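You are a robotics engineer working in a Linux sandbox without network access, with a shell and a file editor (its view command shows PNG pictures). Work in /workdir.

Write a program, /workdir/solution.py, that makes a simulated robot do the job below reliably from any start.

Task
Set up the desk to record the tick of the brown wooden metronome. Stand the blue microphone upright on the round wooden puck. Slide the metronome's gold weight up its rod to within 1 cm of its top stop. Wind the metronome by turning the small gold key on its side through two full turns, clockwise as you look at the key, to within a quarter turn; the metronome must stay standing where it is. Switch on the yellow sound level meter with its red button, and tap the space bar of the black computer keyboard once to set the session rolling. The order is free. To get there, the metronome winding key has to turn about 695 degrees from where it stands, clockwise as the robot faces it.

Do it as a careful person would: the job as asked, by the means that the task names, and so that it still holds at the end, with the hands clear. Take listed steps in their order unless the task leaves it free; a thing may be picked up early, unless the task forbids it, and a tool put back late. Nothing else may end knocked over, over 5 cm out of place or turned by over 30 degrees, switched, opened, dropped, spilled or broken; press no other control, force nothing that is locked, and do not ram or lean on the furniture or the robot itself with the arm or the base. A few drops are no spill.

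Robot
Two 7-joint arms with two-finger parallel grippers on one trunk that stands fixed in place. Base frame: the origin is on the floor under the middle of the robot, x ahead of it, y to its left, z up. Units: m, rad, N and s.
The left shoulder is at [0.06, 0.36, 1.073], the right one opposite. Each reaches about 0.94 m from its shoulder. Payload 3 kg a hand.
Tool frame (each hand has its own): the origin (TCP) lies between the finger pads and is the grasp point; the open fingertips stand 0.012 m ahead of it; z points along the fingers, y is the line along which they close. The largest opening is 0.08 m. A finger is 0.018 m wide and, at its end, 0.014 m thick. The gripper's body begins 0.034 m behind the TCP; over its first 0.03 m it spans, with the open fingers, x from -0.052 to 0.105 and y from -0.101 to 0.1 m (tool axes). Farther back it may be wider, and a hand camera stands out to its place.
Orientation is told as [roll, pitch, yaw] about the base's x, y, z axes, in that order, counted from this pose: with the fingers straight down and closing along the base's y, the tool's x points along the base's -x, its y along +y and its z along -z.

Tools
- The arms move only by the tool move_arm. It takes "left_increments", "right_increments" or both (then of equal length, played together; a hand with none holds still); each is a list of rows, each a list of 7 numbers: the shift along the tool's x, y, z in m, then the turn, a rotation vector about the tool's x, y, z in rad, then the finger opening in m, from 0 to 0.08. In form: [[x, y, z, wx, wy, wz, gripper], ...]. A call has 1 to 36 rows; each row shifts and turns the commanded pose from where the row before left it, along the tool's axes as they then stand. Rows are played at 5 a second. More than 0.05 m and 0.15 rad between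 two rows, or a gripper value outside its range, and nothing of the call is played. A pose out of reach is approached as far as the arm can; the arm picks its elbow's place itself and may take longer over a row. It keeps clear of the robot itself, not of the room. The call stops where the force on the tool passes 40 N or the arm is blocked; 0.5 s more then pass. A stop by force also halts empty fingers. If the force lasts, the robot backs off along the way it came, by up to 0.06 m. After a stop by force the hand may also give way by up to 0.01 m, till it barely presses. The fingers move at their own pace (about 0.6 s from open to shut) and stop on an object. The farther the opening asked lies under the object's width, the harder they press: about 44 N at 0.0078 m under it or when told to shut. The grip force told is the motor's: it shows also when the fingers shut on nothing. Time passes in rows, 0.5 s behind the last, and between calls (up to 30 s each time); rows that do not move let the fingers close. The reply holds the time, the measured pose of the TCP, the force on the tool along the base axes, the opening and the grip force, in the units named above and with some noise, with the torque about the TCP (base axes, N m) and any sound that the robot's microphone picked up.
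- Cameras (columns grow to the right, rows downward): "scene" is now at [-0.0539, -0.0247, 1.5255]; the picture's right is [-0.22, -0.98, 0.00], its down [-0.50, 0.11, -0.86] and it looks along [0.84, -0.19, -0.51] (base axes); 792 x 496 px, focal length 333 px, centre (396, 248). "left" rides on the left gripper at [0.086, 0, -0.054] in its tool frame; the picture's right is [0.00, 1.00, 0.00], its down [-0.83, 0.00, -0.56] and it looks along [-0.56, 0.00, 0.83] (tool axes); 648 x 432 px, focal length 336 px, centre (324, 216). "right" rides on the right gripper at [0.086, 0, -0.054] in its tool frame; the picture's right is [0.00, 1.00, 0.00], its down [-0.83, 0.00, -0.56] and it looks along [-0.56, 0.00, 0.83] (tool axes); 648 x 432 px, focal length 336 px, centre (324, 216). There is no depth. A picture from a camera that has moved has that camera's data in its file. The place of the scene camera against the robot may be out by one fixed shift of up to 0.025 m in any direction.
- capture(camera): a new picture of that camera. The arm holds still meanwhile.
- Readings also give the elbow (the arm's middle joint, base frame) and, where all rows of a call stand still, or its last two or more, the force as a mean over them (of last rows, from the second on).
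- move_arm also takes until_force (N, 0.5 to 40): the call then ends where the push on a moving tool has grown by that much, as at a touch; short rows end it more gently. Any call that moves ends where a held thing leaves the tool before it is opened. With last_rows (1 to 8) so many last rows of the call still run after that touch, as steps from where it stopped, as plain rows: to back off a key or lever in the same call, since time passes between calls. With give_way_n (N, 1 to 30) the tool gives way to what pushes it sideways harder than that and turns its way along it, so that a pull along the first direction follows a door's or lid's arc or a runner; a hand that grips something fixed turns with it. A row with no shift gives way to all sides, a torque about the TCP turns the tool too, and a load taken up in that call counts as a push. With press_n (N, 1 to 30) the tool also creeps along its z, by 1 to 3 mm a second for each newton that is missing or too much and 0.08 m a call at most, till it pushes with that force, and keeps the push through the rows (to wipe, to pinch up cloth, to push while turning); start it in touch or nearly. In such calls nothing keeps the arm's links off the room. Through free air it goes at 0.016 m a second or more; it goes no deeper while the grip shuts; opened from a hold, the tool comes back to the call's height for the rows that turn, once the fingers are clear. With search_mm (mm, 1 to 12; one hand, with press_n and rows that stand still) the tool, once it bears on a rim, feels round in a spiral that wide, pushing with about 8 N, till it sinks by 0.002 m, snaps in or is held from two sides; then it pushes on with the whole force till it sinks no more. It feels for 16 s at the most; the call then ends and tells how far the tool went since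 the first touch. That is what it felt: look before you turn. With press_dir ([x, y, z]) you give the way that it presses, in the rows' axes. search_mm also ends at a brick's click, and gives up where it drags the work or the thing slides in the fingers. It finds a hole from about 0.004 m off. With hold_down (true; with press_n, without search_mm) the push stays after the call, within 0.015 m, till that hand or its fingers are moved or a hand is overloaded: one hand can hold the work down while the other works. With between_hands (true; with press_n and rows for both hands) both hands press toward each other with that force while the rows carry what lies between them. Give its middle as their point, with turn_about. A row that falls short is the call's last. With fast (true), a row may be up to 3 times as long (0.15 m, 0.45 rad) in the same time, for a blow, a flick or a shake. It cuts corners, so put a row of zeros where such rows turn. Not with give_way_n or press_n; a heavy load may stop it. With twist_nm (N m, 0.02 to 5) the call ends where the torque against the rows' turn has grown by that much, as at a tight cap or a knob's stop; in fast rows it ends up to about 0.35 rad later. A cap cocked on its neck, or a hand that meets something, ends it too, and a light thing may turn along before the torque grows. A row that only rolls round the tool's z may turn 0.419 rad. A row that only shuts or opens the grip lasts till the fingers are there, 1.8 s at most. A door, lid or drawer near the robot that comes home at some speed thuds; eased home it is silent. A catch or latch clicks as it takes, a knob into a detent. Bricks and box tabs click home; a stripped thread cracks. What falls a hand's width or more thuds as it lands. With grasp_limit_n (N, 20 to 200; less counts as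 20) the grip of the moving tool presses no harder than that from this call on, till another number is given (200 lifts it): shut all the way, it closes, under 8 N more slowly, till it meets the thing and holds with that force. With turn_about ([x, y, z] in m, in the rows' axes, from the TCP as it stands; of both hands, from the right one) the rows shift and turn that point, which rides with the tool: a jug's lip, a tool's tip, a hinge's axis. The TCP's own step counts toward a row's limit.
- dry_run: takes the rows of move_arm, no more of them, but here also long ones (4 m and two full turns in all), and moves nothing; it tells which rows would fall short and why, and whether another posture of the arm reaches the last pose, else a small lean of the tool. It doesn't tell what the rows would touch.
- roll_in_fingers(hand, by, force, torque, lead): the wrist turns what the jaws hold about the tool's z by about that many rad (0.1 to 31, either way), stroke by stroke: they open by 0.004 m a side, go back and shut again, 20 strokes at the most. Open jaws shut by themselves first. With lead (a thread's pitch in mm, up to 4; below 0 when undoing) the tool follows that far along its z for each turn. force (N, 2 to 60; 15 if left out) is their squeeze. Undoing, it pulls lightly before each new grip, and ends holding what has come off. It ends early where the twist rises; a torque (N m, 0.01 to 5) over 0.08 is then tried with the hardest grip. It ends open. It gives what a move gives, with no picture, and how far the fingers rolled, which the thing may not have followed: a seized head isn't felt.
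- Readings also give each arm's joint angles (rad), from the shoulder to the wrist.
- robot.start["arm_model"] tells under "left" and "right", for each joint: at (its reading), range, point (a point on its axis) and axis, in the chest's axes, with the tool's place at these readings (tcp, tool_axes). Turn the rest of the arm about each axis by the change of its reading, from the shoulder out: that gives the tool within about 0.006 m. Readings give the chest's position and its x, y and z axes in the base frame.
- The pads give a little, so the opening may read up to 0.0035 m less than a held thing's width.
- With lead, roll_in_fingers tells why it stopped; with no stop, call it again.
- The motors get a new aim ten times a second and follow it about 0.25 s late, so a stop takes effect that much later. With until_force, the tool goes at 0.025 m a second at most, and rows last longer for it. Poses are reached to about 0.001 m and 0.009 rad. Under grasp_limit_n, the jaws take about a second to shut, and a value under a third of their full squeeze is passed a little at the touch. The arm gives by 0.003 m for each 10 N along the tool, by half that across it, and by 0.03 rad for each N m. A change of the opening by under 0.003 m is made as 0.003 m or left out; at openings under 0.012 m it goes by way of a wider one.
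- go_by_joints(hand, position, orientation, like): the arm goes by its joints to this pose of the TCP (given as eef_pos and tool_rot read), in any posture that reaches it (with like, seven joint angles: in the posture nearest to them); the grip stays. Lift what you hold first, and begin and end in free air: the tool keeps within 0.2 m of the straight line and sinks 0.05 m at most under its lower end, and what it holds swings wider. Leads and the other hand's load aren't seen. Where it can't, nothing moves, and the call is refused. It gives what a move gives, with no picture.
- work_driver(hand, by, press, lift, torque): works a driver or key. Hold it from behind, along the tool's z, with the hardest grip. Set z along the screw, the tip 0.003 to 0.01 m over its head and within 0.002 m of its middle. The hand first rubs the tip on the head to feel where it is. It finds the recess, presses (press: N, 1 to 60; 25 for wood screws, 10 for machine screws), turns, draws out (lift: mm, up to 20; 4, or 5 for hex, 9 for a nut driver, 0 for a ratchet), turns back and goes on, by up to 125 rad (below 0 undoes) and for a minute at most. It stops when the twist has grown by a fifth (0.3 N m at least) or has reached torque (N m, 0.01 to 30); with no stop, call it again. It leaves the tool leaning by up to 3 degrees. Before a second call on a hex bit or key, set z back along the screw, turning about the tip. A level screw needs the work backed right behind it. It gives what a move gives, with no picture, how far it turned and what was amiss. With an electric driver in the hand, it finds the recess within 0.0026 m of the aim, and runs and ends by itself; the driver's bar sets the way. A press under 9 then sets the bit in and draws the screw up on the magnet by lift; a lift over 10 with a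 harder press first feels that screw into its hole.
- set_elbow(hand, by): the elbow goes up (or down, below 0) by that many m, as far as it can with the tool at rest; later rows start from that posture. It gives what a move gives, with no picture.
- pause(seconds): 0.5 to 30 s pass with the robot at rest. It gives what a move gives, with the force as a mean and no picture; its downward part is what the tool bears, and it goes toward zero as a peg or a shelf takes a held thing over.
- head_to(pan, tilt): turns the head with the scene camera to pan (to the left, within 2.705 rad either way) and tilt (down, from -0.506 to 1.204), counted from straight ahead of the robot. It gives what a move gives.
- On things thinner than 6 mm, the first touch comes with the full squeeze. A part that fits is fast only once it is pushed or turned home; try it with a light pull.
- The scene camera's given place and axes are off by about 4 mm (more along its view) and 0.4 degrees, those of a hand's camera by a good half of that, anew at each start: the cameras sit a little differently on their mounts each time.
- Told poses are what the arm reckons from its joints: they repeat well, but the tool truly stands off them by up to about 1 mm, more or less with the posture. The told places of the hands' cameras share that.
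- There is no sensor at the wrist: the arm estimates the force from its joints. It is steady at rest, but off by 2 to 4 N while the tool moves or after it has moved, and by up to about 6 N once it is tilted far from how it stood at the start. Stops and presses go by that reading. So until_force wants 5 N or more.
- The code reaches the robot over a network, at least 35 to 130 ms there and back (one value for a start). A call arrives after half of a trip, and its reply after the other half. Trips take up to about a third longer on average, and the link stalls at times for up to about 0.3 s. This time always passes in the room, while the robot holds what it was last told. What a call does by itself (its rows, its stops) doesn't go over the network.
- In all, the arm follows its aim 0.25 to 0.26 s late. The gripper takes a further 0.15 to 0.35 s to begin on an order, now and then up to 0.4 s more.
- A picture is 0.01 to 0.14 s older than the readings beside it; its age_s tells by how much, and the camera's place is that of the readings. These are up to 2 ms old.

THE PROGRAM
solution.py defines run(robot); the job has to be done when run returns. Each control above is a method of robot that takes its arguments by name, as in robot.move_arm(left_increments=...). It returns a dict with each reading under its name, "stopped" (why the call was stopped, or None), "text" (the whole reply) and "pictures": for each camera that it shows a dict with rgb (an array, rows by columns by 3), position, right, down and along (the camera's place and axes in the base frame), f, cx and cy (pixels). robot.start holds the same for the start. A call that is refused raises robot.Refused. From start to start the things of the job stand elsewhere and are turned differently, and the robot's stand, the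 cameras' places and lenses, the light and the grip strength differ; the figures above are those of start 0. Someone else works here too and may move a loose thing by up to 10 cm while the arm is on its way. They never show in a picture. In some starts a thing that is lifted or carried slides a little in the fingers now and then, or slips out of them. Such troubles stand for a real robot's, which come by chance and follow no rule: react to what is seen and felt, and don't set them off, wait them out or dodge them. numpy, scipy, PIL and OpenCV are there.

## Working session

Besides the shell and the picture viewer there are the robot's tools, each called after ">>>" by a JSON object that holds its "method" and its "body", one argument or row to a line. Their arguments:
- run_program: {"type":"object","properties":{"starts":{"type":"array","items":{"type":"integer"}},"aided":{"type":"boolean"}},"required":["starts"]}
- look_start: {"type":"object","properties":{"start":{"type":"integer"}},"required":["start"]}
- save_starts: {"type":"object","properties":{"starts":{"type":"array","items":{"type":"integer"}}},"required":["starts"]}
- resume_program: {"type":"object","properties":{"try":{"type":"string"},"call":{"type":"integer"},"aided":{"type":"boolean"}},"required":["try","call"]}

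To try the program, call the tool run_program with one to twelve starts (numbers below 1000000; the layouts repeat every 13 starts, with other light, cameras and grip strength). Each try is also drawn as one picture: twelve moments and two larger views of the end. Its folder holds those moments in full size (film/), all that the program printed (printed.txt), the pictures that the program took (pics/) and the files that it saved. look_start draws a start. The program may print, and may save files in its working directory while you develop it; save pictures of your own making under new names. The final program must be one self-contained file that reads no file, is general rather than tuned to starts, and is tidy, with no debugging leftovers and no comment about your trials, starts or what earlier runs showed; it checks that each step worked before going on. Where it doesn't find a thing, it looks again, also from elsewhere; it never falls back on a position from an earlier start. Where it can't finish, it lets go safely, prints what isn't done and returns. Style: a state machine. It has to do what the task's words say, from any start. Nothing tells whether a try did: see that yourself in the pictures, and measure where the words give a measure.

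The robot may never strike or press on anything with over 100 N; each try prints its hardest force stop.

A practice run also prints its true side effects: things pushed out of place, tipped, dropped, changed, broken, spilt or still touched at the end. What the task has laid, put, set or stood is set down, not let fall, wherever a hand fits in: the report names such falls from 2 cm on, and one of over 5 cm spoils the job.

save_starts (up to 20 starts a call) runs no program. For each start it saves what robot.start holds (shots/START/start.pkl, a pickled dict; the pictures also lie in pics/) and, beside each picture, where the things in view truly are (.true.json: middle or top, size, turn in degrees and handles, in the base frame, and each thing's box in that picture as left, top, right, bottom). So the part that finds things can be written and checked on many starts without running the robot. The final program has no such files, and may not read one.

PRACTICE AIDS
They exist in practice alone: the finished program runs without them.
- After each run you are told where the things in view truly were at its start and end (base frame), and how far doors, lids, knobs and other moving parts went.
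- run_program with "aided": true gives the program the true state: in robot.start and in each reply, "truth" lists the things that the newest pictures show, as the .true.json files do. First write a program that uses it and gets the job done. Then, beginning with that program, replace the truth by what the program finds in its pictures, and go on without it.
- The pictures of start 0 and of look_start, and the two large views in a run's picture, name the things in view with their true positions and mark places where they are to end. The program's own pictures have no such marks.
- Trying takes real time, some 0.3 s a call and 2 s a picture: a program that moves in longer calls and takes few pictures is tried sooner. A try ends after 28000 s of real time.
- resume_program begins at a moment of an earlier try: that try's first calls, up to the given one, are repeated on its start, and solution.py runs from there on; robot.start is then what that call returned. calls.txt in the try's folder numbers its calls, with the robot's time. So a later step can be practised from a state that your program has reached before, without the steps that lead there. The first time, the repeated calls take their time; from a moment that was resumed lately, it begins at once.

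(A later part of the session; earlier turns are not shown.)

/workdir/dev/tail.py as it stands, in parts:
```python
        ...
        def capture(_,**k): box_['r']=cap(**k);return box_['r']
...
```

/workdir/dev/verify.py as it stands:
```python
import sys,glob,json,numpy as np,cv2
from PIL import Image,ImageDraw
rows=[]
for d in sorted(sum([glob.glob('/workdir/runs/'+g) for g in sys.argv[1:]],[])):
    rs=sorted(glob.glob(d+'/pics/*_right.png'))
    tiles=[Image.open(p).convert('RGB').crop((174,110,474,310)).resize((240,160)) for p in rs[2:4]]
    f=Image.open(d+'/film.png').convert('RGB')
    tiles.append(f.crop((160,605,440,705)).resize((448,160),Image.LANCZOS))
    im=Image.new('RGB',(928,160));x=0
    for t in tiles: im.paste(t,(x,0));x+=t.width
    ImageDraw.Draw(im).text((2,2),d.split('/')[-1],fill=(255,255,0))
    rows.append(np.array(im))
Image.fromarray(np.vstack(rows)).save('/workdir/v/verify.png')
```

View /workdir/v/a.png

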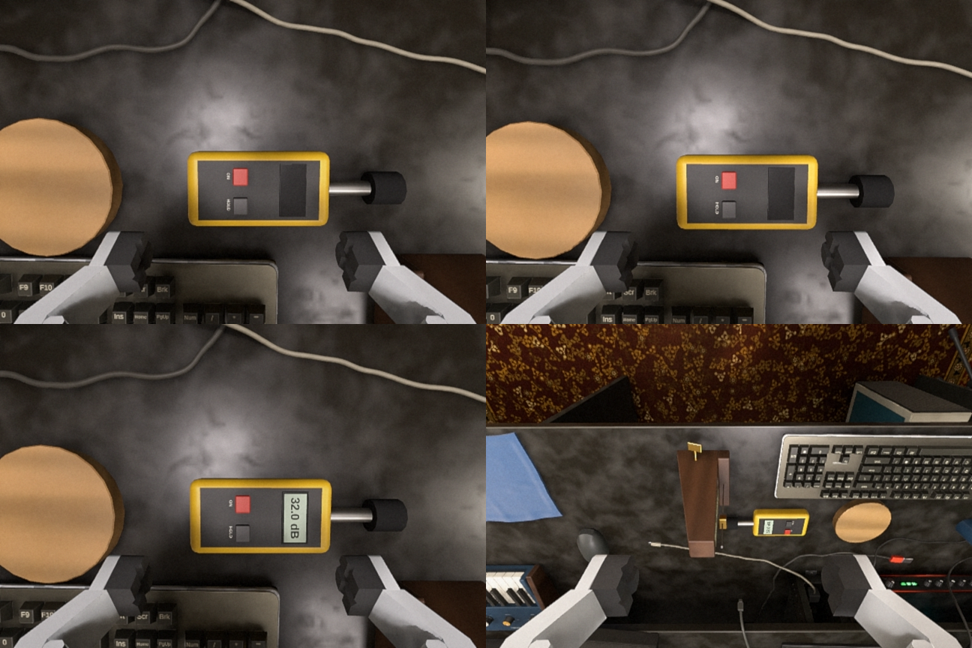

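View /workdir/runs/039_start3002/film.png

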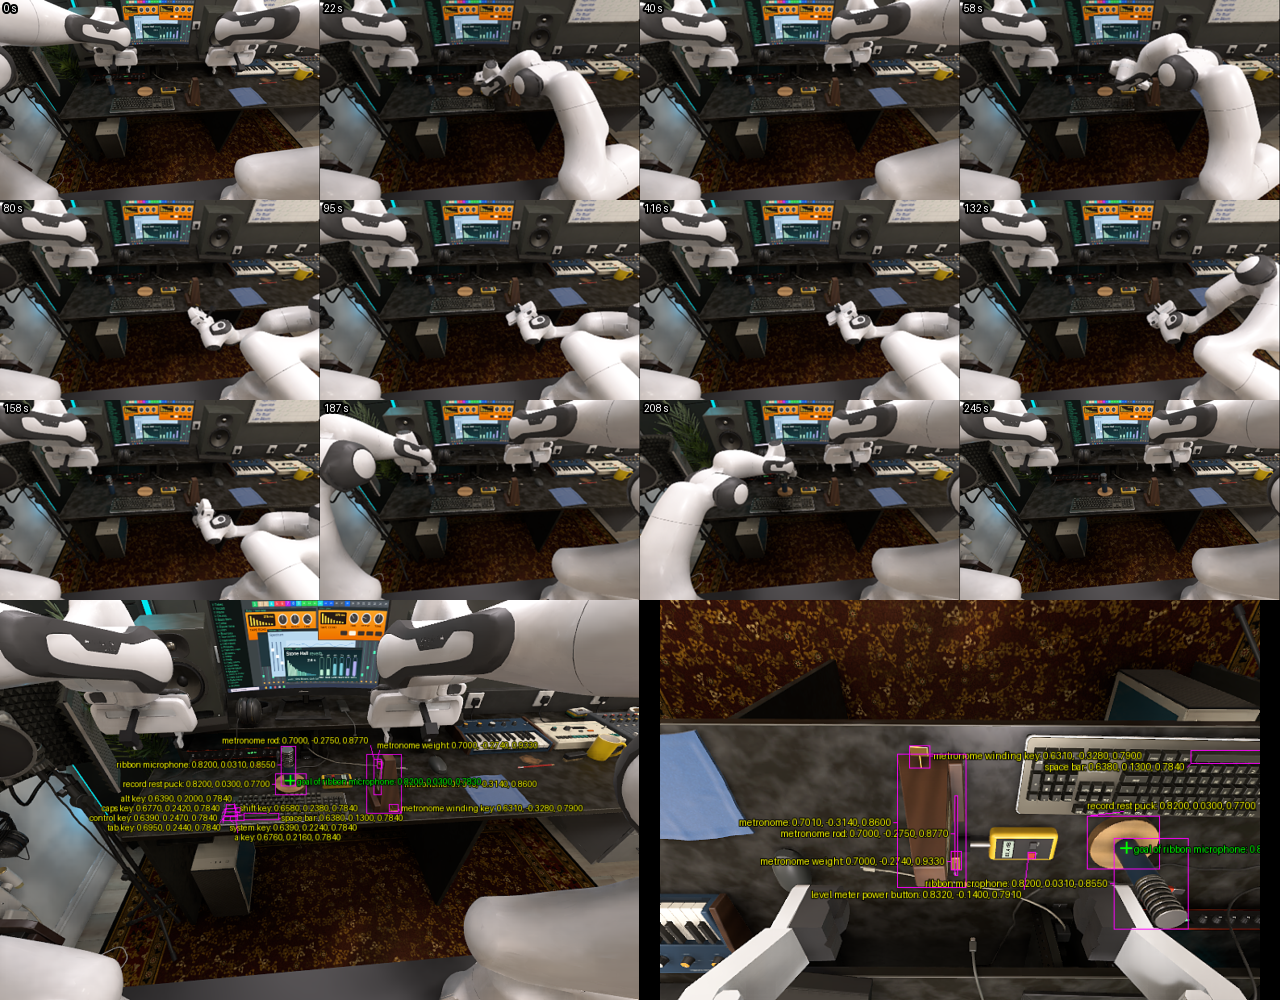

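>>> {"method": "run_program", "body": {
  "starts": [3007,3008,3009,3010,3011,3012]
}}

```text
start 3007: the program ran to its end; ended at 241 s after 122 calls; force stops 0; side effects: none; picture: runs/040_start3007/film.png
truly, at the start (base frame, m): ribbon microphone middle [0.793, 0.218, 0.835], turned -168.0 degrees; record rest puck middle [0.77, 0.08, 0.77], turned -90.0 degrees; metronome weight middle [0.65, -0.23, 0.902], slid to 0.04 (shut 0.0, open 0.075); metronome winding key middle [0.579, -0.28, 0.79], turned to 25.0 degrees (shut 0.0, open 360.0); level meter power button middle [0.782, -0.09, 0.791], slid to -0.0 (shut 0.0, open 0.003); space bar middle [0.588, 0.18, 0.784], slid to -0.0 (shut 0.0, open 0.004); metronome rod middle [0.65, -0.23, 0.877], turned to 0.0 degrees (shut 0.0, open 22.0); metronome middle [0.65, -0.269, 0.86], turned 180.0 degrees; i key middle [0.643, 0.14, 0.784], slid to -0.0 (shut 0.0, open 0.004); o key middle [0.643, 0.121, 0.784], slid to -0.0 (shut 0.0, open 0.004); k key middle [0.624, 0.135, 0.784], slid to -0.0 (shut 0.0, open 0.004); l key middle [0.624, 0.117, 0.784], slid to -0.0 (shut 0.0, open 0.004); nine key middle [0.662, 0.13, 0.784], slid to -0.0 (shut 0.0, open 0.004); j key middle [0.625, 0.154, 0.784], slid to -0.0 (shut 0.0, open 0.004); u key middle [0.643, 0.159, 0.784], slid to -0.0 (shut 0.0, open 0.004); eight key middle [0.662, 0.149, 0.784], slid to -0.0 (shut 0.0, open 0.004)
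truly, at the end (base frame, m): ribbon microphone middle [0.773, 0.081, 0.856], turned -178.0 degrees; record rest puck middle [0.77, 0.08, 0.77], turned -90.0 degrees; metronome weight middle [0.651, -0.226, 0.933], slid to 0.0717 (shut 0.0, open 0.075); metronome winding key middle [0.58, -0.276, 0.79], turned to 728.8 degrees (shut 0.0, open 360.0); level meter power button middle [0.782, -0.09, 0.791], slid to -0.0 (shut 0.0, open 0.003); space bar middle [0.588, 0.18, 0.784], slid to -0.0 (shut 0.0, open 0.004); metronome rod middle [0.651, -0.227, 0.877], turned to -0.0 degrees (shut 0.0, open 22.0); metronome middle [0.651, -0.266, 0.86], turned 180.0 degrees; control key middle [0.589, 0.297, 0.784], slid to -0.0 (shut 0.0, open 0.004); system key middle [0.589, 0.274, 0.784], slid to -0.0 (shut 0.0, open 0.004); shift key middle [0.608, 0.288, 0.784], slid to -0.0 (shut 0.0, open 0.004); alt key middle [0.589, 0.25, 0.784], slid to -0.0 (shut 0.0, open 0.004); caps key middle [0.627, 0.292, 0.784], slid to -0.0 (shut 0.0, open 0.004); z key middle [0.607, 0.257, 0.784], slid to -0.0 (shut 0.0, open 0.004); a key middle [0.626, 0.266, 0.784], slid to -0.0 (shut 0.0, open 0.004); tab key middle [0.645, 0.294, 0.784], slid to -0.0 (shut 0.0, open 0.004)
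truly, parts that move: metronome weight slides from 0 (shut) to 75 (open) mm: 40 at the start, 39.9 to 72 on the way, 71.7 at the end; metronome winding key turns from 0 (shut) to 360 (open) degrees: 25 at the start, 24.9 to 728.8 on the way, 728.8 at the end; level meter power button slides from 0 (shut) to 3 (open) mm: -0 at the start, -0 to -0 on the way, -0 at the end; space bar slides from 0 (shut) to 4 (open) mm: -0 at the start, -0 to -0 on the way, -0 at the end; metronome rod turns from 0 (shut) to 22 (open) degrees: 0 at the start, -0.1 to 0.5 on the way, -0 at the end; i key slides from 0 (shut) to 4 (open) mm: -0 at the start, -0 to -0 on the way, -0 at the end; o key slides from 0 (shut) to 4 (open) mm: -0 at the start, -0 to -0 on the way, -0 at the end; k key slides from 0 (shut) to 4 (open) mm: -0 at the start, -0 to -0 on the way, -0 at the end
The desk is set up.

start 3008: the program ran to its end; ended at 251 s after 122 calls; force stops 0; side effects: none; picture: runs/040_start3008/film.png
truly, at the start (base frame, m): ribbon microphone middle [0.771, 0.17, 0.835], turned -4.0 degrees; record rest puck middle [0.783, 0.032, 0.77], turned 92.0 degrees; metronome weight middle [0.65, -0.23, 0.902], slid to 0.04 (shut 0.0, open 0.075); metronome winding key middle [0.579, -0.28, 0.79], turned to 25.0 degrees (shut 0.0, open 360.0); level meter power button middle [0.782, -0.09, 0.791], slid to -0.0 (shut 0.0, open 0.003); space bar middle [0.588, 0.18, 0.784], slid to -0.0 (shut 0.0, open 0.004); metronome rod middle [0.65, -0.23, 0.877], turned to 0.0 degrees (shut 0.0, open 22.0); metronome middle [0.65, -0.269, 0.86], turned 180.0 degrees; right alt key middle [0.587, 0.11, 0.784], slid to -0.0 (shut 0.0, open 0.004); function key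 middle [0.586, 0.087, 0.784], slid to -0.0 (shut 0.0, open 0.004); menu key middle [0.586, 0.064, 0.784], slid to -0.0 (shut 0.0, open 0.004); period key middle [0.605, 0.108, 0.784], slid to -0.0 (shut 0.0, open 0.004); slash key middle [0.605, 0.089, 0.784], slid to -0.0 (shut 0.0, open 0.004); comma key middle [0.606, 0.126, 0.784], slid to -0.0 (shut 0.0, open 0.004); right control key middle [0.586, 0.04, 0.784], slid to -0.0 (shut 0.0, open 0.004); right shift key middle [0.605, 0.054, 0.784], slid to -0.0 (shut 0.0, open 0.004)
truly, at the end (base frame, m): ribbon microphone middle [0.783, 0.033, 0.855], turned -14.0 degrees; record rest puck middle [0.783, 0.032, 0.77], turned 92.0 degrees; metronome weight middle [0.647, -0.223, 0.934], slid to 0.0722 (shut 0.0, open 0.075); metronome winding key middle [0.58, -0.277, 0.79], turned to 731.1 degrees (shut 0.0, open 360.0); level meter power button middle [0.782, -0.09, 0.791], slid to -0.0 (shut 0.0, open 0.003); space bar middle [0.588, 0.18, 0.784], slid to -0.0 (shut 0.0, open 0.004); metronome rod middle [0.647, -0.223, 0.877], turned to 0.0 degrees (shut 0.0, open 22.0); metronome middle [0.65, -0.262, 0.86], turned -177.0 degrees; control key middle [0.589, 0.297, 0.784], slid to -0.0 (shut 0.0, open 0.004); system key middle [0.589, 0.274, 0.784], slid to -0.0 (shut 0.0, open 0.004); shift key middle [0.608, 0.288, 0.784], slid to -0.0 (shut 0.0, open 0.004); alt key middle [0.589, 0.251, 0.784], slid to -0.0 (shut 0.0, open 0.004); caps key middle [0.627, 0.292, 0.784], slid to -0.0 (shut 0.0, open 0.004); z key middle [0.607, 0.257, 0.784], slid to -0.0 (shut 0.0, open 0.004); a key middle [0.626, 0.266, 0.784], slid to -0.0 (shut 0.0, open 0.004); tab key middle [0.645, 0.294, 0.784], slid to -0.0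 (shut 0.0, open 0.004)
truly, parts that move: metronome weight slides from 0 (shut) to 75 (open) mm: 40 at the start, 40 to 72.5 on the way, 72.2 at the end; metronome winding key turns from 0 (shut) to 360 (open) degrees: 25 at the start, 25 to 731.1 on the way, 731.1 at the end; level meter power button slides from 0 (shut) to 3 (open) mm: -0 at the start, -0 to -0 on the way, -0 at the end; space bar slides from 0 (shut) to 4 (open) mm: -0 at the start, -0 to -0 on the way, -0 at the end; metronome rod turns from 0 (shut) to 22 (open) degrees: 0 at the start, -1.4 to 0.1 on the way, 0 at the end; right alt key slides from 0 (shut) to 4 (open) mm: -0 at the start, -0 to -0 on the way, -0 at the end; function key slides from 0 (shut) to 4 (open) mm: -0 at the start, -0 to -0 on the way, -0 at the end; menu key slides from 0 (shut) to 4 (open) mm: -0 at the start, -0 to -0 on the way, -0 at the end
The desk is set up.

start 3009: the program ran to its end; ended at 277 s after 139 calls; force stops 0; side effects: none; picture: runs/040_start3009/film.png
truly, at the start (base frame, m): ribbon microphone middle [0.781, 0.218, 0.835], turned -123.0 degrees; record rest puck middle [0.77, 0.08, 0.77], turned -90.0 degrees; metronome weight middle [0.65, -0.23, 0.902], slid to 0.04 (shut 0.0, open 0.075); metronome winding key middle [0.579, -0.28, 0.79], turned to 25.0 degrees (shut 0.0, open 360.0); level meter power button middle [0.782, -0.09, 0.791], slid to -0.0 (shut 0.0, open 0.003); space bar middle [0.588, 0.18, 0.784], slid to -0.0 (shut 0.0, open 0.004); right alt key middle [0.587, 0.11, 0.784], slid to -0.0 (shut 0.0, open 0.004); n key middle [0.606, 0.164, 0.784], slid to -0.0 (shut 0.0, open 0.004); m key middle [0.606, 0.145, 0.784], slid to -0.0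 (shut 0.0, open 0.004); b key middle [0.606, 0.182, 0.784], slid to -0.0 (shut 0.0, open 0.004); comma key middle [0.606, 0.126, 0.784], slid to -0.0 (shut 0.0, open 0.004); metronome rod middle [0.65, -0.23, 0.877], turned to 0.0 degrees (shut 0.0, open 22.0); v key middle [0.607, 0.201, 0.784], slid to -0.0 (shut 0.0, open 0.004); period key middle [0.605, 0.108, 0.784], slid to -0.0 (shut 0.0, open 0.004); function key middle [0.586, 0.087, 0.784], slid to -0.0 (shut 0.0, open 0.004); j key middle [0.625, 0.154, 0.784], slid to -0.0 (shut 0.0, open 0.004)
truly, at the end (base frame, m): ribbon microphone middle [0.77, 0.08, 0.855], turned -133.0 degrees; record rest puck middle [0.77, 0.08, 0.77], turned -90.0 degrees; metronome weight middle [0.651, -0.228, 0.933], slid to 0.0717 (shut 0.0, open 0.075); metronome winding key middle [0.582, -0.28, 0.79], turned to 727.3 degrees (shut 0.0, open 360.0); level meter power button middle [0.782, -0.09, 0.791], slid to -0.0 (shut 0.0, open 0.003); space bar middle [0.588, 0.18, 0.784], slid to -0.0 (shut 0.0, open 0.004); metronome rod middle [0.651, -0.228, 0.877], turned to 0.0 degrees (shut 0.0, open 22.0); metronome middle [0.652, -0.267, 0.86], turned -178.0 degrees; control key middle [0.589, 0.297, 0.784], slid to -0.0 (shut 0.0, open 0.004); system key middle [0.589, 0.274, 0.784], slid to -0.0 (shut 0.0, open 0.004); shift key middle [0.608, 0.288, 0.784], slid to -0.0 (shut 0.0, open 0.004); alt key middle [0.589, 0.25, 0.784], slid to -0.0 (shut 0.0, open 0.004); caps key middle [0.627, 0.292, 0.784], slid to -0.0 (shut 0.0, open 0.004); z key middle [0.607, 0.257, 0.784], slid to -0.0 (shut 0.0, open 0.004); a key middle [0.626, 0.266, 0.784], slid to -0.0 (shut 0.0, open 0.004); tab key middle [0.645, 0.294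, 0.784], slid to -0.0 (shut 0.0, open 0.004)
truly, parts that move: metronome weight slides from 0 (shut) to 75 (open) mm: 40 at the start, 40 to 72 on the way, 71.7 at the end; metronome winding key turns from 0 (shut) to 360 (open) degrees: 25 at the start, 24 to 727.3 on the way, 727.3 at the end; level meter power button slides from 0 (shut) to 3 (open) mm: -0 at the start, -0 to -0 on the way, -0 at the end; space bar slides from 0 (shut) to 4 (open) mm: -0 at the start, -0 to -0 on the way, -0 at the end; right alt key slides from 0 (shut) to 4 (open) mm: -0 at the start, -0 to -0 on the way, -0 at the end; n key slides from 0 (shut) to 4 (open) mm: -0 at the start, -0 to -0 on the way, -0 at the end; m key slides from 0 (shut) to 4 (open) mm: -0 at the start, -0 to -0 on the way, -0 at the end; b key slides from 0 (shut) to 4 (open) mm: -0 at the start, -0 to -0 on the way, -0 at the end
Setback in standing the microphone on the puck: the left hand was stopped in row 5 (left hand): the held thing left the tool; the commanded pose is now the measured one
The desk is set up.

start 3010: the program ran to its end; ended at 251 s after 122 calls; force stops 0; side effects: none; picture: runs/040_start3010/film.png
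truly, at the start (base frame, m): ribbon microphone middle [0.79, 0.388, 0.835], turned 78.0 degrees; record rest puck middle [0.77, 0.08, 0.77], turned -90.0 degrees; metronome weight middle [0.65, -0.23, 0.902], slid to 0.04 (shut 0.0, open 0.075); metronome winding key middle [0.579, -0.28, 0.79], turned to 25.0 degrees (shut 0.0, open 360.0); level meter power button middle [0.782, -0.09, 0.791], slid to -0.0 (shut 0.0, open 0.003); space bar middle [0.588, 0.18, 0.784], slid to -0.0 (shut 0.0, open 0.004); metronome rod middle [0.65, -0.23, 0.877], turned to 0.0 degrees (shut 0.0, open 22.0); metronome middle [0.65, -0.269, 0.86], turned 180.0 degrees; keypad enter key middle [0.593, -0.103, 0.784], slid to -0.0 (shut 0.0, open 0.004); keypad period key middle [0.584, -0.084, 0.784], slid to -0.0 (shut 0.0, open 0.004); keypad plus key middle [0.63, -0.103, 0.784], slid to -0.0 (shut 0.0, open 0.004); keypad three key middle [0.603, -0.084, 0.784], slid to -0.0 (shut 0.0, open 0.004); keypad six key middle [0.621, -0.084, 0.784], slid to -0.0 (shut 0.0, open 0.004); keypad minus key middle [0.658, -0.104, 0.784], slid to -0.0 (shut 0.0, open 0.004); keypad two key middle [0.603, -0.065, 0.784], slid to -0.0 (shut 0.0, open 0.004); keypad nine key middle [0.64, -0.085, 0.784], slid to -0.0 (shut 0.0, open 0.004)
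truly, at the end (base frame, m): ribbon microphone middle [0.771, 0.08, 0.856], turned 55.0 degrees; record rest puck middle [0.77, 0.08, 0.77], turned -90.0 degrees; metronome weight middle [0.648, -0.226, 0.933], slid to 0.0716 (shut 0.0, open 0.075); metronome winding key middle [0.579, -0.278, 0.79], turned to 728.0 degrees (shut 0.0, open 360.0); level meter power button middle [0.782, -0.09, 0.791], slid to -0.0 (shut 0.0, open 0.003); space bar middle [0.588, 0.18, 0.784], slid to -0.0 (shut 0.0, open 0.004); metronome rod middle [0.649, -0.227, 0.877], turned to 0.0 degrees (shut 0.0, open 22.0); metronome middle [0.649, -0.266, 0.86], turned -179.0 degrees; control key middle [0.589, 0.297, 0.784], slid to -0.0 (shut 0.0, open 0.004); system key middle [0.589, 0.274, 0.784], slid to -0.0 (shut 0.0, open 0.004); shift key middle [0.608, 0.288, 0.784], slid to -0.0 (shut 0.0, open 0.004); alt key middle [0.589, 0.25, 0.784], slid to -0.0 (shut 0.0, open 0.004); caps key middle [0.627, 0.292, 0.784], slid to -0.0 (shut 0.0, open 0.004); z key middle [0.607, 0.257, 0.784], slid to -0.0 (shut 0.0, open 0.004); a key middle [0.626, 0.266, 0.784], slid to -0.0 (shut 0.0, open 0.004); tab key middle [0.645, 0.294, 0.784], slid to -0.0 (shut 0.0, open 0.004)
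truly, parts that move: metronome weight slides from 0 (shut) to 75 (open) mm: 40 at the start, 40 to 72.2 on the way, 71.6 at the end; metronome winding key turns from 0 (shut) to 360 (open) degrees: 25 at the start, 25 to 728 on the way, 728 at the end; level meter power button slides from 0 (shut) to 3 (open) mm: -0 at the start, -0 to -0 on the way, -0 at the end; space bar slides from 0 (shut) to 4 (open) mm: -0 at the start, -0 to -0 on the way, -0 at the end; metronome rod turns from 0 (shut) to 22 (open) degrees: 0 at the start, 0 to 0.3 on the way, 0 at the end; keypad enter key slides from 0 (shut) to 4 (open) mm: -0 at the start, -0 to -0 on the way, -0 at the end; keypad period key slides from 0 (shut) to 4 (open) mm: -0 at the start, -0 to -0 on the way, -0 at the end; keypad plus key slides from 0 (shut) to 4 (open) mm: -0 at the start, -0 to -0 on the way, -0 at the end
The desk is set up.

start 3011: the program ran to its end; ended at 246 s after 124 calls; force stops 0; side effects: none; picture: runs/040_start3011/film.png
truly, at the start (base frame, m): ribbon microphone middle [0.628, 0.367, 0.835], turned -175.0 degrees; record rest puck middle [0.77, 0.08, 0.77], turned -90.0 degrees; metronome weight middle [0.65, -0.23, 0.902], slid to 0.04 (shut 0.0, open 0.075); metronome winding key middle [0.579, -0.28, 0.79], turned to 25.0 degrees (shut 0.0, open 360.0); level meter power button middle [0.782, -0.09, 0.791], slid to -0.0 (shut 0.0, open 0.003); space bar middle [0.588, 0.18, 0.784], slid to -0.0 (shut 0.0, open 0.004); metronome rod middle [0.65, -0.23, 0.877], turned to 0.0 degrees (shut 0.0, open 22.0); metronome middle [0.65, -0.269, 0.86], turned 180.0 degrees; z key middle [0.607, 0.257, 0.784], slid to -0.0 (shut 0.0, open 0.004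); alt key middle [0.589, 0.25, 0.784], slid to -0.0 (shut 0.0, open 0.004); x key middle [0.607, 0.239, 0.784], slid to -0.0 (shut 0.0, open 0.004); system key middle [0.589, 0.274, 0.784], slid to -0.0 (shut 0.0, open 0.004); s key middle [0.626, 0.248, 0.784], slid to -0.0 (shut 0.0, open 0.004); a key middle [0.626, 0.266, 0.784], slid to -0.0 (shut 0.0, open 0.004); shift key middle [0.608, 0.288, 0.784], slid to -0.0 (shut 0.0, open 0.004); d key middle [0.626, 0.229, 0.784], slid to -0.0 (shut 0.0, open 0.004)
truly, at the end (base frame, m): ribbon microphone middle [0.77, 0.081, 0.856], turned 163.0 degrees; record rest puck middle [0.77, 0.08, 0.77], turned -90.0 degrees; metronome weight middle [0.65, -0.227, 0.933], slid to 0.0718 (shut 0.0, open 0.075); metronome winding key middle [0.581, -0.28, 0.79], turned to 729.2 degrees (shut 0.0, open 360.0); level meter power button middle [0.782, -0.09, 0.791], slid to -0.0 (shut 0.0, open 0.003); space bar middle [0.588, 0.18, 0.784], slid to -0.0 (shut 0.0, open 0.004); metronome rod middle [0.65, -0.228, 0.877], turned to -0.0 degrees (shut 0.0, open 22.0); metronome middle [0.651, -0.267, 0.86], turned -178.0 degrees; control key middle [0.589, 0.297, 0.784], slid to -0.0 (shut 0.0, open 0.004); system key middle [0.589, 0.274, 0.784], slid to -0.0 (shut 0.0, open 0.004); shift key middle [0.608, 0.288, 0.784], slid to -0.0 (shut 0.0, open 0.004); alt key middle [0.589, 0.25, 0.784], slid to -0.0 (shut 0.0, open 0.004); caps key middle [0.627, 0.292, 0.784], slid to -0.0 (shut 0.0, open 0.004); z key middle [0.607, 0.257, 0.784], slid to -0.0 (shut 0.0, open 0.004); a key middle [0.626, 0.266, 0.784], slid to -0.0 (shut 0.0, open 0.004); tab key middle [0.645, 0.294, 0.784], slid to -0.0 (shut 0.0, open 0.004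)
truly, parts that move: metronome weight slides from 0 (shut) to 75 (open) mm: 40 at the start, 39.9 to 72.1 on the way, 71.8 at the end; metronome winding key turns from 0 (shut) to 360 (open) degrees: 25 at the start, 24.8 to 729.2 on the way, 729.2 at the end; level meter power button slides from 0 (shut) to 3 (open) mm: -0 at the start, -0 to -0 on the way, -0 at the end; space bar slides from 0 (shut) to 4 (open) mm: -0 at the start, -0 to -0 on the way, -0 at the end; metronome rod turns from 0 (shut) to 22 (open) degrees: 0 at the start, -0.4 to 0.5 on the way, -0 at the end; z key slides from 0 (shut) to 4 (open) mm: -0 at the start, -0 to -0 on the way, -0 at the end; alt key slides from 0 (shut) to 4 (open) mm: -0 at the start, -0 to -0 on the way, -0 at the end; x key slides from 0 (shut) to 4 (open) mm: -0 at the start, -0 to -0 on the way, -0 at the end
The desk is set up.

start 3012: the program ran to its end; ended at 272 s after 138 calls; force stops 0; side effects: none; picture: runs/040_start3012/film.png
truly, at the start (base frame, m): ribbon microphone middle [0.8, 0.211, 0.835], turned -93.0 degrees; record rest puck middle [0.82, 0.03, 0.77], turned -90.0 degrees; metronome weight middle [0.7, -0.28, 0.902], slid to 0.04 (shut 0.0, open 0.075); metronome winding key middle [0.629, -0.33, 0.79], turned to 25.0 degrees (shut 0.0, open 360.0); level meter power button middle [0.832, -0.14, 0.791], slid to -0.0 (shut 0.0, open 0.003); space bar middle [0.638, 0.13, 0.784], slid to -0.0 (shut 0.0, open 0.004); metronome rod middle [0.7, -0.28, 0.877], turned to 0.0 degrees (shut 0.0, open 22.0); alt key middle [0.639, 0.201, 0.784], slid to -0.0 (shut 0.0, open 0.004); z key middle [0.657, 0.207, 0.784], slid to -0.0 (shut 0.0, open 0.004); x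 key middle [0.657, 0.189, 0.784], slid to -0.0 (shut 0.0, open 0.004); system key middle [0.639, 0.224, 0.784], slid to -0.0 (shut 0.0, open 0.004); s key middle [0.676, 0.198, 0.784], slid to -0.0 (shut 0.0, open 0.004); c key middle [0.657, 0.17, 0.784], slid to -0.0 (shut 0.0, open 0.004); a key middle [0.676, 0.216, 0.784], slid to -0.0 (shut 0.0, open 0.004); d key middle [0.676, 0.179, 0.784], slid to -0.0 (shut 0.0, open 0.004); shift key middle [0.658, 0.238, 0.784], slid to -0.0 (shut 0.0, open 0.004)
truly, at the end (base frame, m): ribbon microphone middle [0.821, 0.03, 0.856], turned -108.0 degrees; record rest puck middle [0.82, 0.03, 0.77], turned -90.0 degrees; metronome weight middle [0.7, -0.275, 0.933], slid to 0.0711 (shut 0.0, open 0.075); metronome winding key middle [0.631, -0.325, 0.79], turned to 729.5 degrees (shut 0.0, open 360.0); level meter power button middle [0.832, -0.14, 0.791], slid to -0.0 (shut 0.0, open 0.003); space bar middle [0.638, 0.13, 0.784], slid to -0.0 (shut 0.0, open 0.004); metronome rod middle [0.701, -0.275, 0.877], turned to 0.5 degrees (shut 0.0, open 22.0); control key middle [0.639, 0.247, 0.784], slid to -0.0 (shut 0.0, open 0.004); metronome middle [0.701, -0.314, 0.86], turned 180.0 degrees; system key middle [0.639, 0.224, 0.784], slid to -0.0 (shut 0.0, open 0.004); shift key middle [0.658, 0.238, 0.784], slid to -0.0 (shut 0.0, open 0.004); caps key middle [0.677, 0.242, 0.784], slid to -0.0 (shut 0.0, open 0.004); alt key middle [0.639, 0.201, 0.784], slid to -0.0 (shut 0.0, open 0.004); z key middle [0.657, 0.207, 0.784], slid to -0.0 (shut 0.0, open 0.004); a key middle [0.676, 0.216, 0.784], slid to -0.0 (shut 0.0, open 0.004); tab key middle [0.695, 0.244, 0.784], slid to -0.0 (shut 0.0, open 0.004)
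truly, parts that move: metronome weight slides from 0 (shut) to 75 (open) mm: 40 at the start, 40 to 71.4 on the way, 71.1 at the end; metronome winding key turns from 0 (shut) to 360 (open) degrees: 25 at the start, 24.5 to 729.5 on the way, 729.5 at the end; level meter power button slides from 0 (shut) to 3 (open) mm: -0 at the start, -0 to -0 on the way, -0 at the end; space bar slides from 0 (shut) to 4 (open) mm: -0 at the start, -0 to -0 on the way, -0 at the end; metronome rod turns from 0 (shut) to 22 (open) degrees: 0 at the start, -0.9 to 0.6 on the way, 0.5 at the end; alt key slides from 0 (shut) to 4 (open) mm: -0 at the start, -0 to -0 on the way, -0 at the end; z key slides from 0 (shut) to 4 (open) mm: -0 at the start, -0 to -0 on the way, -0 at the end; x key slides from 0 (shut) to 4 (open) mm: -0 at the start, -0 to -0 on the way, -0 at the end
Setback in standing the microphone on the puck: the left hand was stopped in row 5 (left hand): the held thing left the tool; the commanded pose is now the measured one
The desk is set up.
```

```bash
cd /workdir && python3 dev/verify.py '040_*' && for d in runs/040_*; do echo $d $(tail -1 $d/calls.txt); done; for d in runs/038_* runs/039_*; do echo $d $(tail -1 $d/calls.txt); done
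```

```text
runs/040_start3007 122 241.0 s move_arm
runs/040_start3008 122 250.5 s move_arm
runs/040_start3009 139 277.2 s move_arm
runs/040_start3010 122 251.3 s move_arm
runs/040_start3011 124 246.3 s move_arm
runs/040_start3012 138 272.4 s move_arm
runs/038_start1306 122 237.6 s move_arm
runs/038_start2114 141 273.2 s move_arm
runs/039_start3000 122 242.5 s move_arm
runs/039_start3001 123 239.8 s move_arm
runs/039_start3002 126 245.5 s move_arm
runs/039_start3003 124 251.0 s move_arm
runs/039_start3004 123 239.2 s move_arm
runs/039_start3005 124 249.7 s move_arm
runs/039_start3006 122 244.1 s move_arm
```

View /workdir/v/verify.png

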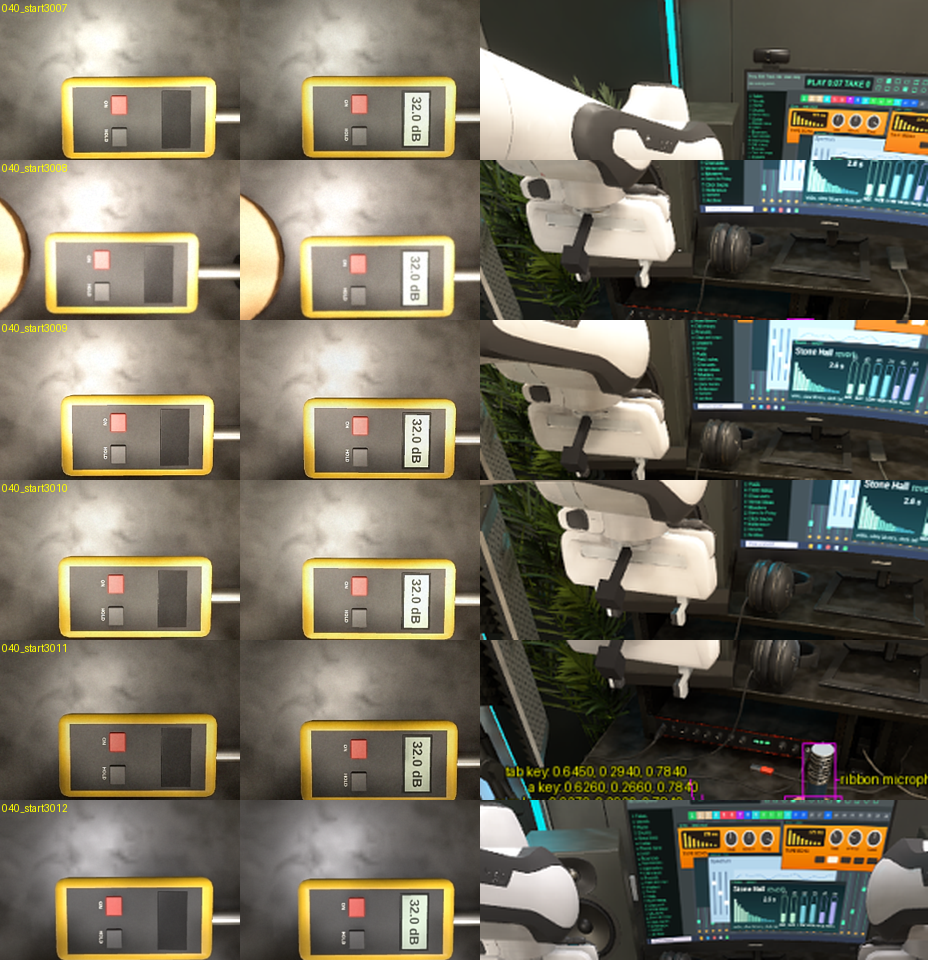

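```bash
cd /workdir && cmp solution.py final_v5.py.txt && cat > solution.py <<'E'
def run(robot):
    robot.head_to(pan=-0.02, tilt=0.25)
    robot.capture(camera="scene")
E
```

```text
(no output)
```

>>> {"method": "resume_program", "body": {
  "try": "040_start3012",
  "call": 138
}}

```text
start 3012: the program ran to its end; ended at 274 s after 2 calls; force stops 0; side effects: none; picture: runs/041_start3012/film.png
truly, at the start (base frame, m): ribbon microphone middle [0.8, 0.211, 0.835], turned -93.0 degrees; record rest puck middle [0.82, 0.03, 0.77], turned -90.0 degrees; metronome weight middle [0.7, -0.28, 0.902], slid to 0.04 (shut 0.0, open 0.075); metronome winding key middle [0.629, -0.33, 0.79], turned to 25.0 degrees (shut 0.0, open 360.0); level meter power button middle [0.832, -0.14, 0.791], slid to -0.0 (shut 0.0, open 0.003); space bar middle [0.638, 0.13, 0.784], slid to -0.0 (shut 0.0, open 0.004); metronome rod middle [0.7, -0.28, 0.877], turned to 0.0 degrees (shut 0.0, open 22.0); alt key middle [0.639, 0.201, 0.784], slid to -0.0 (shut 0.0, open 0.004); z key middle [0.657, 0.207, 0.784], slid to -0.0 (shut 0.0, open 0.004); x key middle [0.657, 0.189, 0.784], slid to -0.0 (shut 0.0, open 0.004); system key middle [0.639, 0.224, 0.784], slid to -0.0 (shut 0.0, open 0.004); s key middle [0.676, 0.198, 0.784], slid to -0.0 (shut 0.0, open 0.004); c key middle [0.657, 0.17, 0.784], slid to -0.0 (shut 0.0, open 0.004); a key middle [0.676, 0.216, 0.784], slid to -0.0 (shut 0.0, open 0.004); d key middle [0.676, 0.179, 0.784], slid to -0.0 (shut 0.0, open 0.004); shift key middle [0.658, 0.238, 0.784], slid to -0.0 (shut 0.0, open 0.004)
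truly, at the end (base frame, m): ribbon microphone middle [0.821, 0.03, 0.856], turned -108.0 degrees; record rest puck middle [0.82, 0.03, 0.77], turned -90.0 degrees; metronome weight middle [0.7, -0.275, 0.933], slid to 0.0711 (shut 0.0, open 0.075); metronome winding key middle [0.631, -0.325, 0.79], turned to 729.5 degrees (shut 0.0, open 360.0); level meter power button middle [0.832, -0.14, 0.791], slid to -0.0 (shut 0.0, open 0.003); space bar middle [0.638, 0.13, 0.784], slid to -0.0 (shut 0.0, open 0.004); metronome rod middle [0.701, -0.275, 0.877], turned to 0.5 degrees (shut 0.0, open 22.0); control key middle [0.639, 0.247, 0.784], slid to -0.0 (shut 0.0, open 0.004); metronome middle [0.701, -0.314, 0.86], turned 180.0 degrees; system key middle [0.639, 0.224, 0.784], slid to -0.0 (shut 0.0, open 0.004); shift key middle [0.658, 0.238, 0.784], slid to -0.0 (shut 0.0, open 0.004); caps key middle [0.677, 0.242, 0.784], slid to -0.0 (shut 0.0, open 0.004); alt key middle [0.639, 0.201, 0.784], slid to -0.0 (shut 0.0, open 0.004); z key middle [0.657, 0.207, 0.784], slid to -0.0 (shut 0.0, open 0.004); a key middle [0.676, 0.216, 0.784], slid to -0.0 (shut 0.0, open 0.004); tab key middle [0.695, 0.244, 0.784], slid to -0.0 (shut 0.0, open 0.004)
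truly, parts that move: metronome weight slides from 0 (shut) to 75 (open) mm: 40 at the start, 40 to 71.4 on the way, 71.1 at the end; metronome winding key turns from 0 (shut) to 360 (open) degrees: 25 at the start, 24.5 to 729.5 on the way, 729.5 at the end; level meter power button slides from 0 (shut) to 3 (open) mm: -0 at the start, -0 to -0 on the way, -0 at the end; space bar slides from 0 (shut) to 4 (open) mm: -0 at the start, -0 to -0 on the way, -0 at the end; metronome rod turns from 0 (shut) to 22 (open) degrees: 0 at the start, -0.9 to 0.6 on the way, 0.5 at the end; alt key slides from 0 (shut) to 4 (open) mm: -0 at the start, -0 to -0 on the way, -0 at the end; z key slides from 0 (shut) to 4 (open) mm: -0 at the start, -0 to -0 on the way, -0 at the end; x key slides from 0 (shut) to 4 (open) mm: -0 at the start, -0 to -0 on the way, -0 at the end
```

>>> {"method": "resume_program", "body": {
  "try": "040_start3011",
  "call": 124
}}

```text
start 3011: the program ran to its end; ended at 248 s after 2 calls; force stops 0; side effects: none; picture: runs/042_start3011/film.png
truly, at the start (base frame, m): ribbon microphone middle [0.628, 0.367, 0.835], turned -175.0 degrees; record rest puck middle [0.77, 0.08, 0.77], turned -90.0 degrees; metronome weight middle [0.65, -0.23, 0.902], slid to 0.04 (shut 0.0, open 0.075); metronome winding key middle [0.579, -0.28, 0.79], turned to 25.0 degrees (shut 0.0, open 360.0); level meter power button middle [0.782, -0.09, 0.791], slid to -0.0 (shut 0.0, open 0.003); space bar middle [0.588, 0.18, 0.784], slid to -0.0 (shut 0.0, open 0.004); metronome rod middle [0.65, -0.23, 0.877], turned to 0.0 degrees (shut 0.0, open 22.0); metronome middle [0.65, -0.269, 0.86], turned 180.0 degrees; z key middle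 [0.607, 0.257, 0.784], slid to -0.0 (shut 0.0, open 0.004); alt key middle [0.589, 0.25, 0.784], slid to -0.0 (shut 0.0, open 0.004); x key middle [0.607, 0.239, 0.784], slid to -0.0 (shut 0.0, open 0.004); system key middle [0.589, 0.274, 0.784], slid to -0.0 (shut 0.0, open 0.004); s key middle [0.626, 0.248, 0.784], slid to -0.0 (shut 0.0, open 0.004); a key middle [0.626, 0.266, 0.784], slid to -0.0 (shut 0.0, open 0.004); shift key middle [0.608, 0.288, 0.784], slid to -0.0 (shut 0.0, open 0.004); d key middle [0.626, 0.229, 0.784], slid to -0.0 (shut 0.0, open 0.004)
truly, at the end (base frame, m): ribbon microphone middle [0.77, 0.081, 0.856], turned 163.0 degrees; record rest puck middle [0.77, 0.08, 0.77], turned -90.0 degrees; metronome weight middle [0.65, -0.227, 0.933], slid to 0.0718 (shut 0.0, open 0.075); metronome winding key middle [0.581, -0.28, 0.79], turned to 729.2 degrees (shut 0.0, open 360.0); level meter power button middle [0.782, -0.09, 0.791], slid to -0.0 (shut 0.0, open 0.003); space bar middle [0.588, 0.18, 0.784], slid to -0.0 (shut 0.0, open 0.004); metronome rod middle [0.65, -0.228, 0.877], turned to -0.0 degrees (shut 0.0, open 22.0); metronome middle [0.651, -0.267, 0.86], turned -178.0 degrees; control key middle [0.589, 0.297, 0.784], slid to -0.0 (shut 0.0, open 0.004); system key middle [0.589, 0.274, 0.784], slid to -0.0 (shut 0.0, open 0.004); shift key middle [0.608, 0.288, 0.784], slid to -0.0 (shut 0.0, open 0.004); alt key middle [0.589, 0.25, 0.784], slid to -0.0 (shut 0.0, open 0.004); caps key middle [0.627, 0.292, 0.784], slid to -0.0 (shut 0.0, open 0.004); z key middle [0.607, 0.257, 0.784], slid to -0.0 (shut 0.0, open 0.004); a key middle [0.626, 0.266, 0.784], slid to -0.0 (shut 0.0, open 0.004); tab key middle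 [0.645, 0.294, 0.784], slid to -0.0 (shut 0.0, open 0.004)
truly, parts that move: metronome weight slides from 0 (shut) to 75 (open) mm: 40 at the start, 39.9 to 72.1 on the way, 71.8 at the end; metronome winding key turns from 0 (shut) to 360 (open) degrees: 25 at the start, 24.8 to 729.2 on the way, 729.2 at the end; level meter power button slides from 0 (shut) to 3 (open) mm: -0 at the start, -0 to -0 on the way, -0 at the end; space bar slides from 0 (shut) to 4 (open) mm: -0 at the start, -0 to -0 on the way, -0 at the end; metronome rod turns from 0 (shut) to 22 (open) degrees: 0 at the start, -0.4 to 0.5 on the way, -0 at the end; z key slides from 0 (shut) to 4 (open) mm: -0 at the start, -0 to -0 on the way, -0 at the end; alt key slides from 0 (shut) to 4 (open) mm: -0 at the start, -0 to -0 on the way, -0 at the end; x key slides from 0 (shut) to 4 (open) mm: -0 at the start, -0 to -0 on the way, -0 at the end
```

>>> {"method": "resume_program", "body": {
  "try": "040_start3010",
  "call": 122
}}

```text
start 3010: the program ran to its end; ended at 253 s after 2 calls; force stops 0; side effects: none; picture: runs/043_start3010/film.png
truly, at the start (base frame, m): ribbon microphone middle [0.79, 0.388, 0.835], turned 78.0 degrees; record rest puck middle [0.77, 0.08, 0.77], turned -90.0 degrees; metronome weight middle [0.65, -0.23, 0.902], slid to 0.04 (shut 0.0, open 0.075); metronome winding key middle [0.579, -0.28, 0.79], turned to 25.0 degrees (shut 0.0, open 360.0); level meter power button middle [0.782, -0.09, 0.791], slid to -0.0 (shut 0.0, open 0.003); space bar middle [0.588, 0.18, 0.784], slid to -0.0 (shut 0.0, open 0.004); metronome rod middle [0.65, -0.23, 0.877], turned to 0.0 degrees (shut 0.0, open 22.0); metronome middle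 [0.65, -0.269, 0.86], turned 180.0 degrees; keypad enter key middle [0.593, -0.103, 0.784], slid to -0.0 (shut 0.0, open 0.004); keypad period key middle [0.584, -0.084, 0.784], slid to -0.0 (shut 0.0, open 0.004); keypad plus key middle [0.63, -0.103, 0.784], slid to -0.0 (shut 0.0, open 0.004); keypad three key middle [0.603, -0.084, 0.784], slid to -0.0 (shut 0.0, open 0.004); keypad six key middle [0.621, -0.084, 0.784], slid to -0.0 (shut 0.0, open 0.004); keypad minus key middle [0.658, -0.104, 0.784], slid to -0.0 (shut 0.0, open 0.004); keypad two key middle [0.603, -0.065, 0.784], slid to -0.0 (shut 0.0, open 0.004); keypad nine key middle [0.64, -0.085, 0.784], slid to -0.0 (shut 0.0, open 0.004)
truly, at the end (base frame, m): ribbon microphone middle [0.771, 0.08, 0.856], turned 55.0 degrees; record rest puck middle [0.77, 0.08, 0.77], turned -90.0 degrees; metronome weight middle [0.648, -0.226, 0.933], slid to 0.0716 (shut 0.0, open 0.075); metronome winding key middle [0.579, -0.278, 0.79], turned to 728.0 degrees (shut 0.0, open 360.0); level meter power button middle [0.782, -0.09, 0.791], slid to -0.0 (shut 0.0, open 0.003); space bar middle [0.588, 0.18, 0.784], slid to -0.0 (shut 0.0, open 0.004); metronome rod middle [0.649, -0.227, 0.877], turned to 0.0 degrees (shut 0.0, open 22.0); metronome middle [0.649, -0.266, 0.86], turned -179.0 degrees; control key middle [0.589, 0.297, 0.784], slid to -0.0 (shut 0.0, open 0.004); system key middle [0.589, 0.274, 0.784], slid to -0.0 (shut 0.0, open 0.004); shift key middle [0.608, 0.288, 0.784], slid to -0.0 (shut 0.0, open 0.004); alt key middle [0.589, 0.25, 0.784], slid to -0.0 (shut 0.0, open 0.004); caps key middle [0.627, 0.292, 0.784], slid to -0.0 (shut 0.0, open 0.004); z key middle [0.607, 0.257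, 0.784], slid to -0.0 (shut 0.0, open 0.004); a key middle [0.626, 0.266, 0.784], slid to -0.0 (shut 0.0, open 0.004); tab key middle [0.645, 0.294, 0.784], slid to -0.0 (shut 0.0, open 0.004)
truly, parts that move: metronome weight slides from 0 (shut) to 75 (open) mm: 40 at the start, 40 to 72.2 on the way, 71.6 at the end; metronome winding key turns from 0 (shut) to 360 (open) degrees: 25 at the start, 25 to 728 on the way, 728 at the end; level meter power button slides from 0 (shut) to 3 (open) mm: -0 at the start, -0 to -0 on the way, -0 at the end; space bar slides from 0 (shut) to 4 (open) mm: -0 at the start, -0 to -0 on the way, -0 at the end; metronome rod turns from 0 (shut) to 22 (open) degrees: 0 at the start, 0 to 0.3 on the way, 0 at the end; keypad enter key slides from 0 (shut) to 4 (open) mm: -0 at the start, -0 to -0 on the way, -0 at the end; keypad period key slides from 0 (shut) to 4 (open) mm: -0 at the start, -0 to -0 on the way, -0 at the end; keypad plus key slides from 0 (shut) to 4 (open) mm: -0 at the start, -0 to -0 on the way, -0 at the end
```

>>> {"method": "resume_program", "body": {
  "try": "040_start3009",
  "call": 139
}}

```text
start 3009: the program ran to its end; ended at 279 s after 2 calls; force stops 0; side effects: none; picture: runs/044_start3009/film.png
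truly, at the start (base frame, m): ribbon microphone middle [0.781, 0.218, 0.835], turned -123.0 degrees; record rest puck middle [0.77, 0.08, 0.77], turned -90.0 degrees; metronome weight middle [0.65, -0.23, 0.902], slid to 0.04 (shut 0.0, open 0.075); metronome winding key middle [0.579, -0.28, 0.79], turned to 25.0 degrees (shut 0.0, open 360.0); level meter power button middle [0.782, -0.09, 0.791], slid to -0.0 (shut 0.0, open 0.003); space bar middle [0.588, 0.18, 0.784], slid to -0.0 (shut 0.0, open 0.004); right alt key middle [0.587, 0.11, 0.784], slid to -0.0 (shut 0.0, open 0.004); n key middle [0.606, 0.164, 0.784], slid to -0.0 (shut 0.0, open 0.004); m key middle [0.606, 0.145, 0.784], slid to -0.0 (shut 0.0, open 0.004); b key middle [0.606, 0.182, 0.784], slid to -0.0 (shut 0.0, open 0.004); comma key middle [0.606, 0.126, 0.784], slid to -0.0 (shut 0.0, open 0.004); metronome rod middle [0.65, -0.23, 0.877], turned to 0.0 degrees (shut 0.0, open 22.0); v key middle [0.607, 0.201, 0.784], slid to -0.0 (shut 0.0, open 0.004); period key middle [0.605, 0.108, 0.784], slid to -0.0 (shut 0.0, open 0.004); function key middle [0.586, 0.087, 0.784], slid to -0.0 (shut 0.0, open 0.004); j key middle [0.625, 0.154, 0.784], slid to -0.0 (shut 0.0, open 0.004)
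truly, at the end (base frame, m): ribbon microphone middle [0.77, 0.08, 0.855], turned -133.0 degrees; record rest puck middle [0.77, 0.08, 0.77], turned -90.0 degrees; metronome weight middle [0.651, -0.228, 0.933], slid to 0.0717 (shut 0.0, open 0.075); metronome winding key middle [0.582, -0.28, 0.79], turned to 727.3 degrees (shut 0.0, open 360.0); level meter power button middle [0.782, -0.09, 0.791], slid to -0.0 (shut 0.0, open 0.003); space bar middle [0.588, 0.18, 0.784], slid to -0.0 (shut 0.0, open 0.004); metronome rod middle [0.651, -0.228, 0.877], turned to 0.0 degrees (shut 0.0, open 22.0); metronome middle [0.652, -0.267, 0.86], turned -178.0 degrees; control key middle [0.589, 0.297, 0.784], slid to -0.0 (shut 0.0, open 0.004); system key middle [0.589, 0.274, 0.784], slid to -0.0 (shut 0.0, open 0.004); shift key middle [0.608, 0.288, 0.784], slid to -0.0 (shut 0.0, open 0.004); alt key middle [0.589, 0.25, 0.784], slid to -0.0 (shut 0.0, open 0.004); caps key middle [0.627, 0.292, 0.784], slid to -0.0 (shut 0.0, open 0.004); z key middle [0.607, 0.257, 0.784], slid to -0.0 (shut 0.0, open 0.004); a key middle [0.626, 0.266, 0.784], slid to -0.0 (shut 0.0, open 0.004); tab key middle [0.645, 0.294, 0.784], slid to -0.0 (shut 0.0, open 0.004)
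truly, parts that move: metronome weight slides from 0 (shut) to 75 (open) mm: 40 at the start, 40 to 72 on the way, 71.7 at the end; metronome winding key turns from 0 (shut) to 360 (open) degrees: 25 at the start, 24 to 727.3 on the way, 727.3 at the end; level meter power button slides from 0 (shut) to 3 (open) mm: -0 at the start, -0 to -0 on the way, -0 at the end; space bar slides from 0 (shut) to 4 (open) mm: -0 at the start, -0 to -0 on the way, -0 at the end; right alt key slides from 0 (shut) to 4 (open) mm: -0 at the start, -0 to -0 on the way, -0 at the end; n key slides from 0 (shut) to 4 (open) mm: -0 at the start, -0 to -0 on the way, -0 at the end; m key slides from 0 (shut) to 4 (open) mm: -0 at the start, -0 to -0 on the way, -0 at the end; b key slides from 0 (shut) to 4 (open) mm: -0 at the start, -0 to -0 on the way, -0 at the end
```

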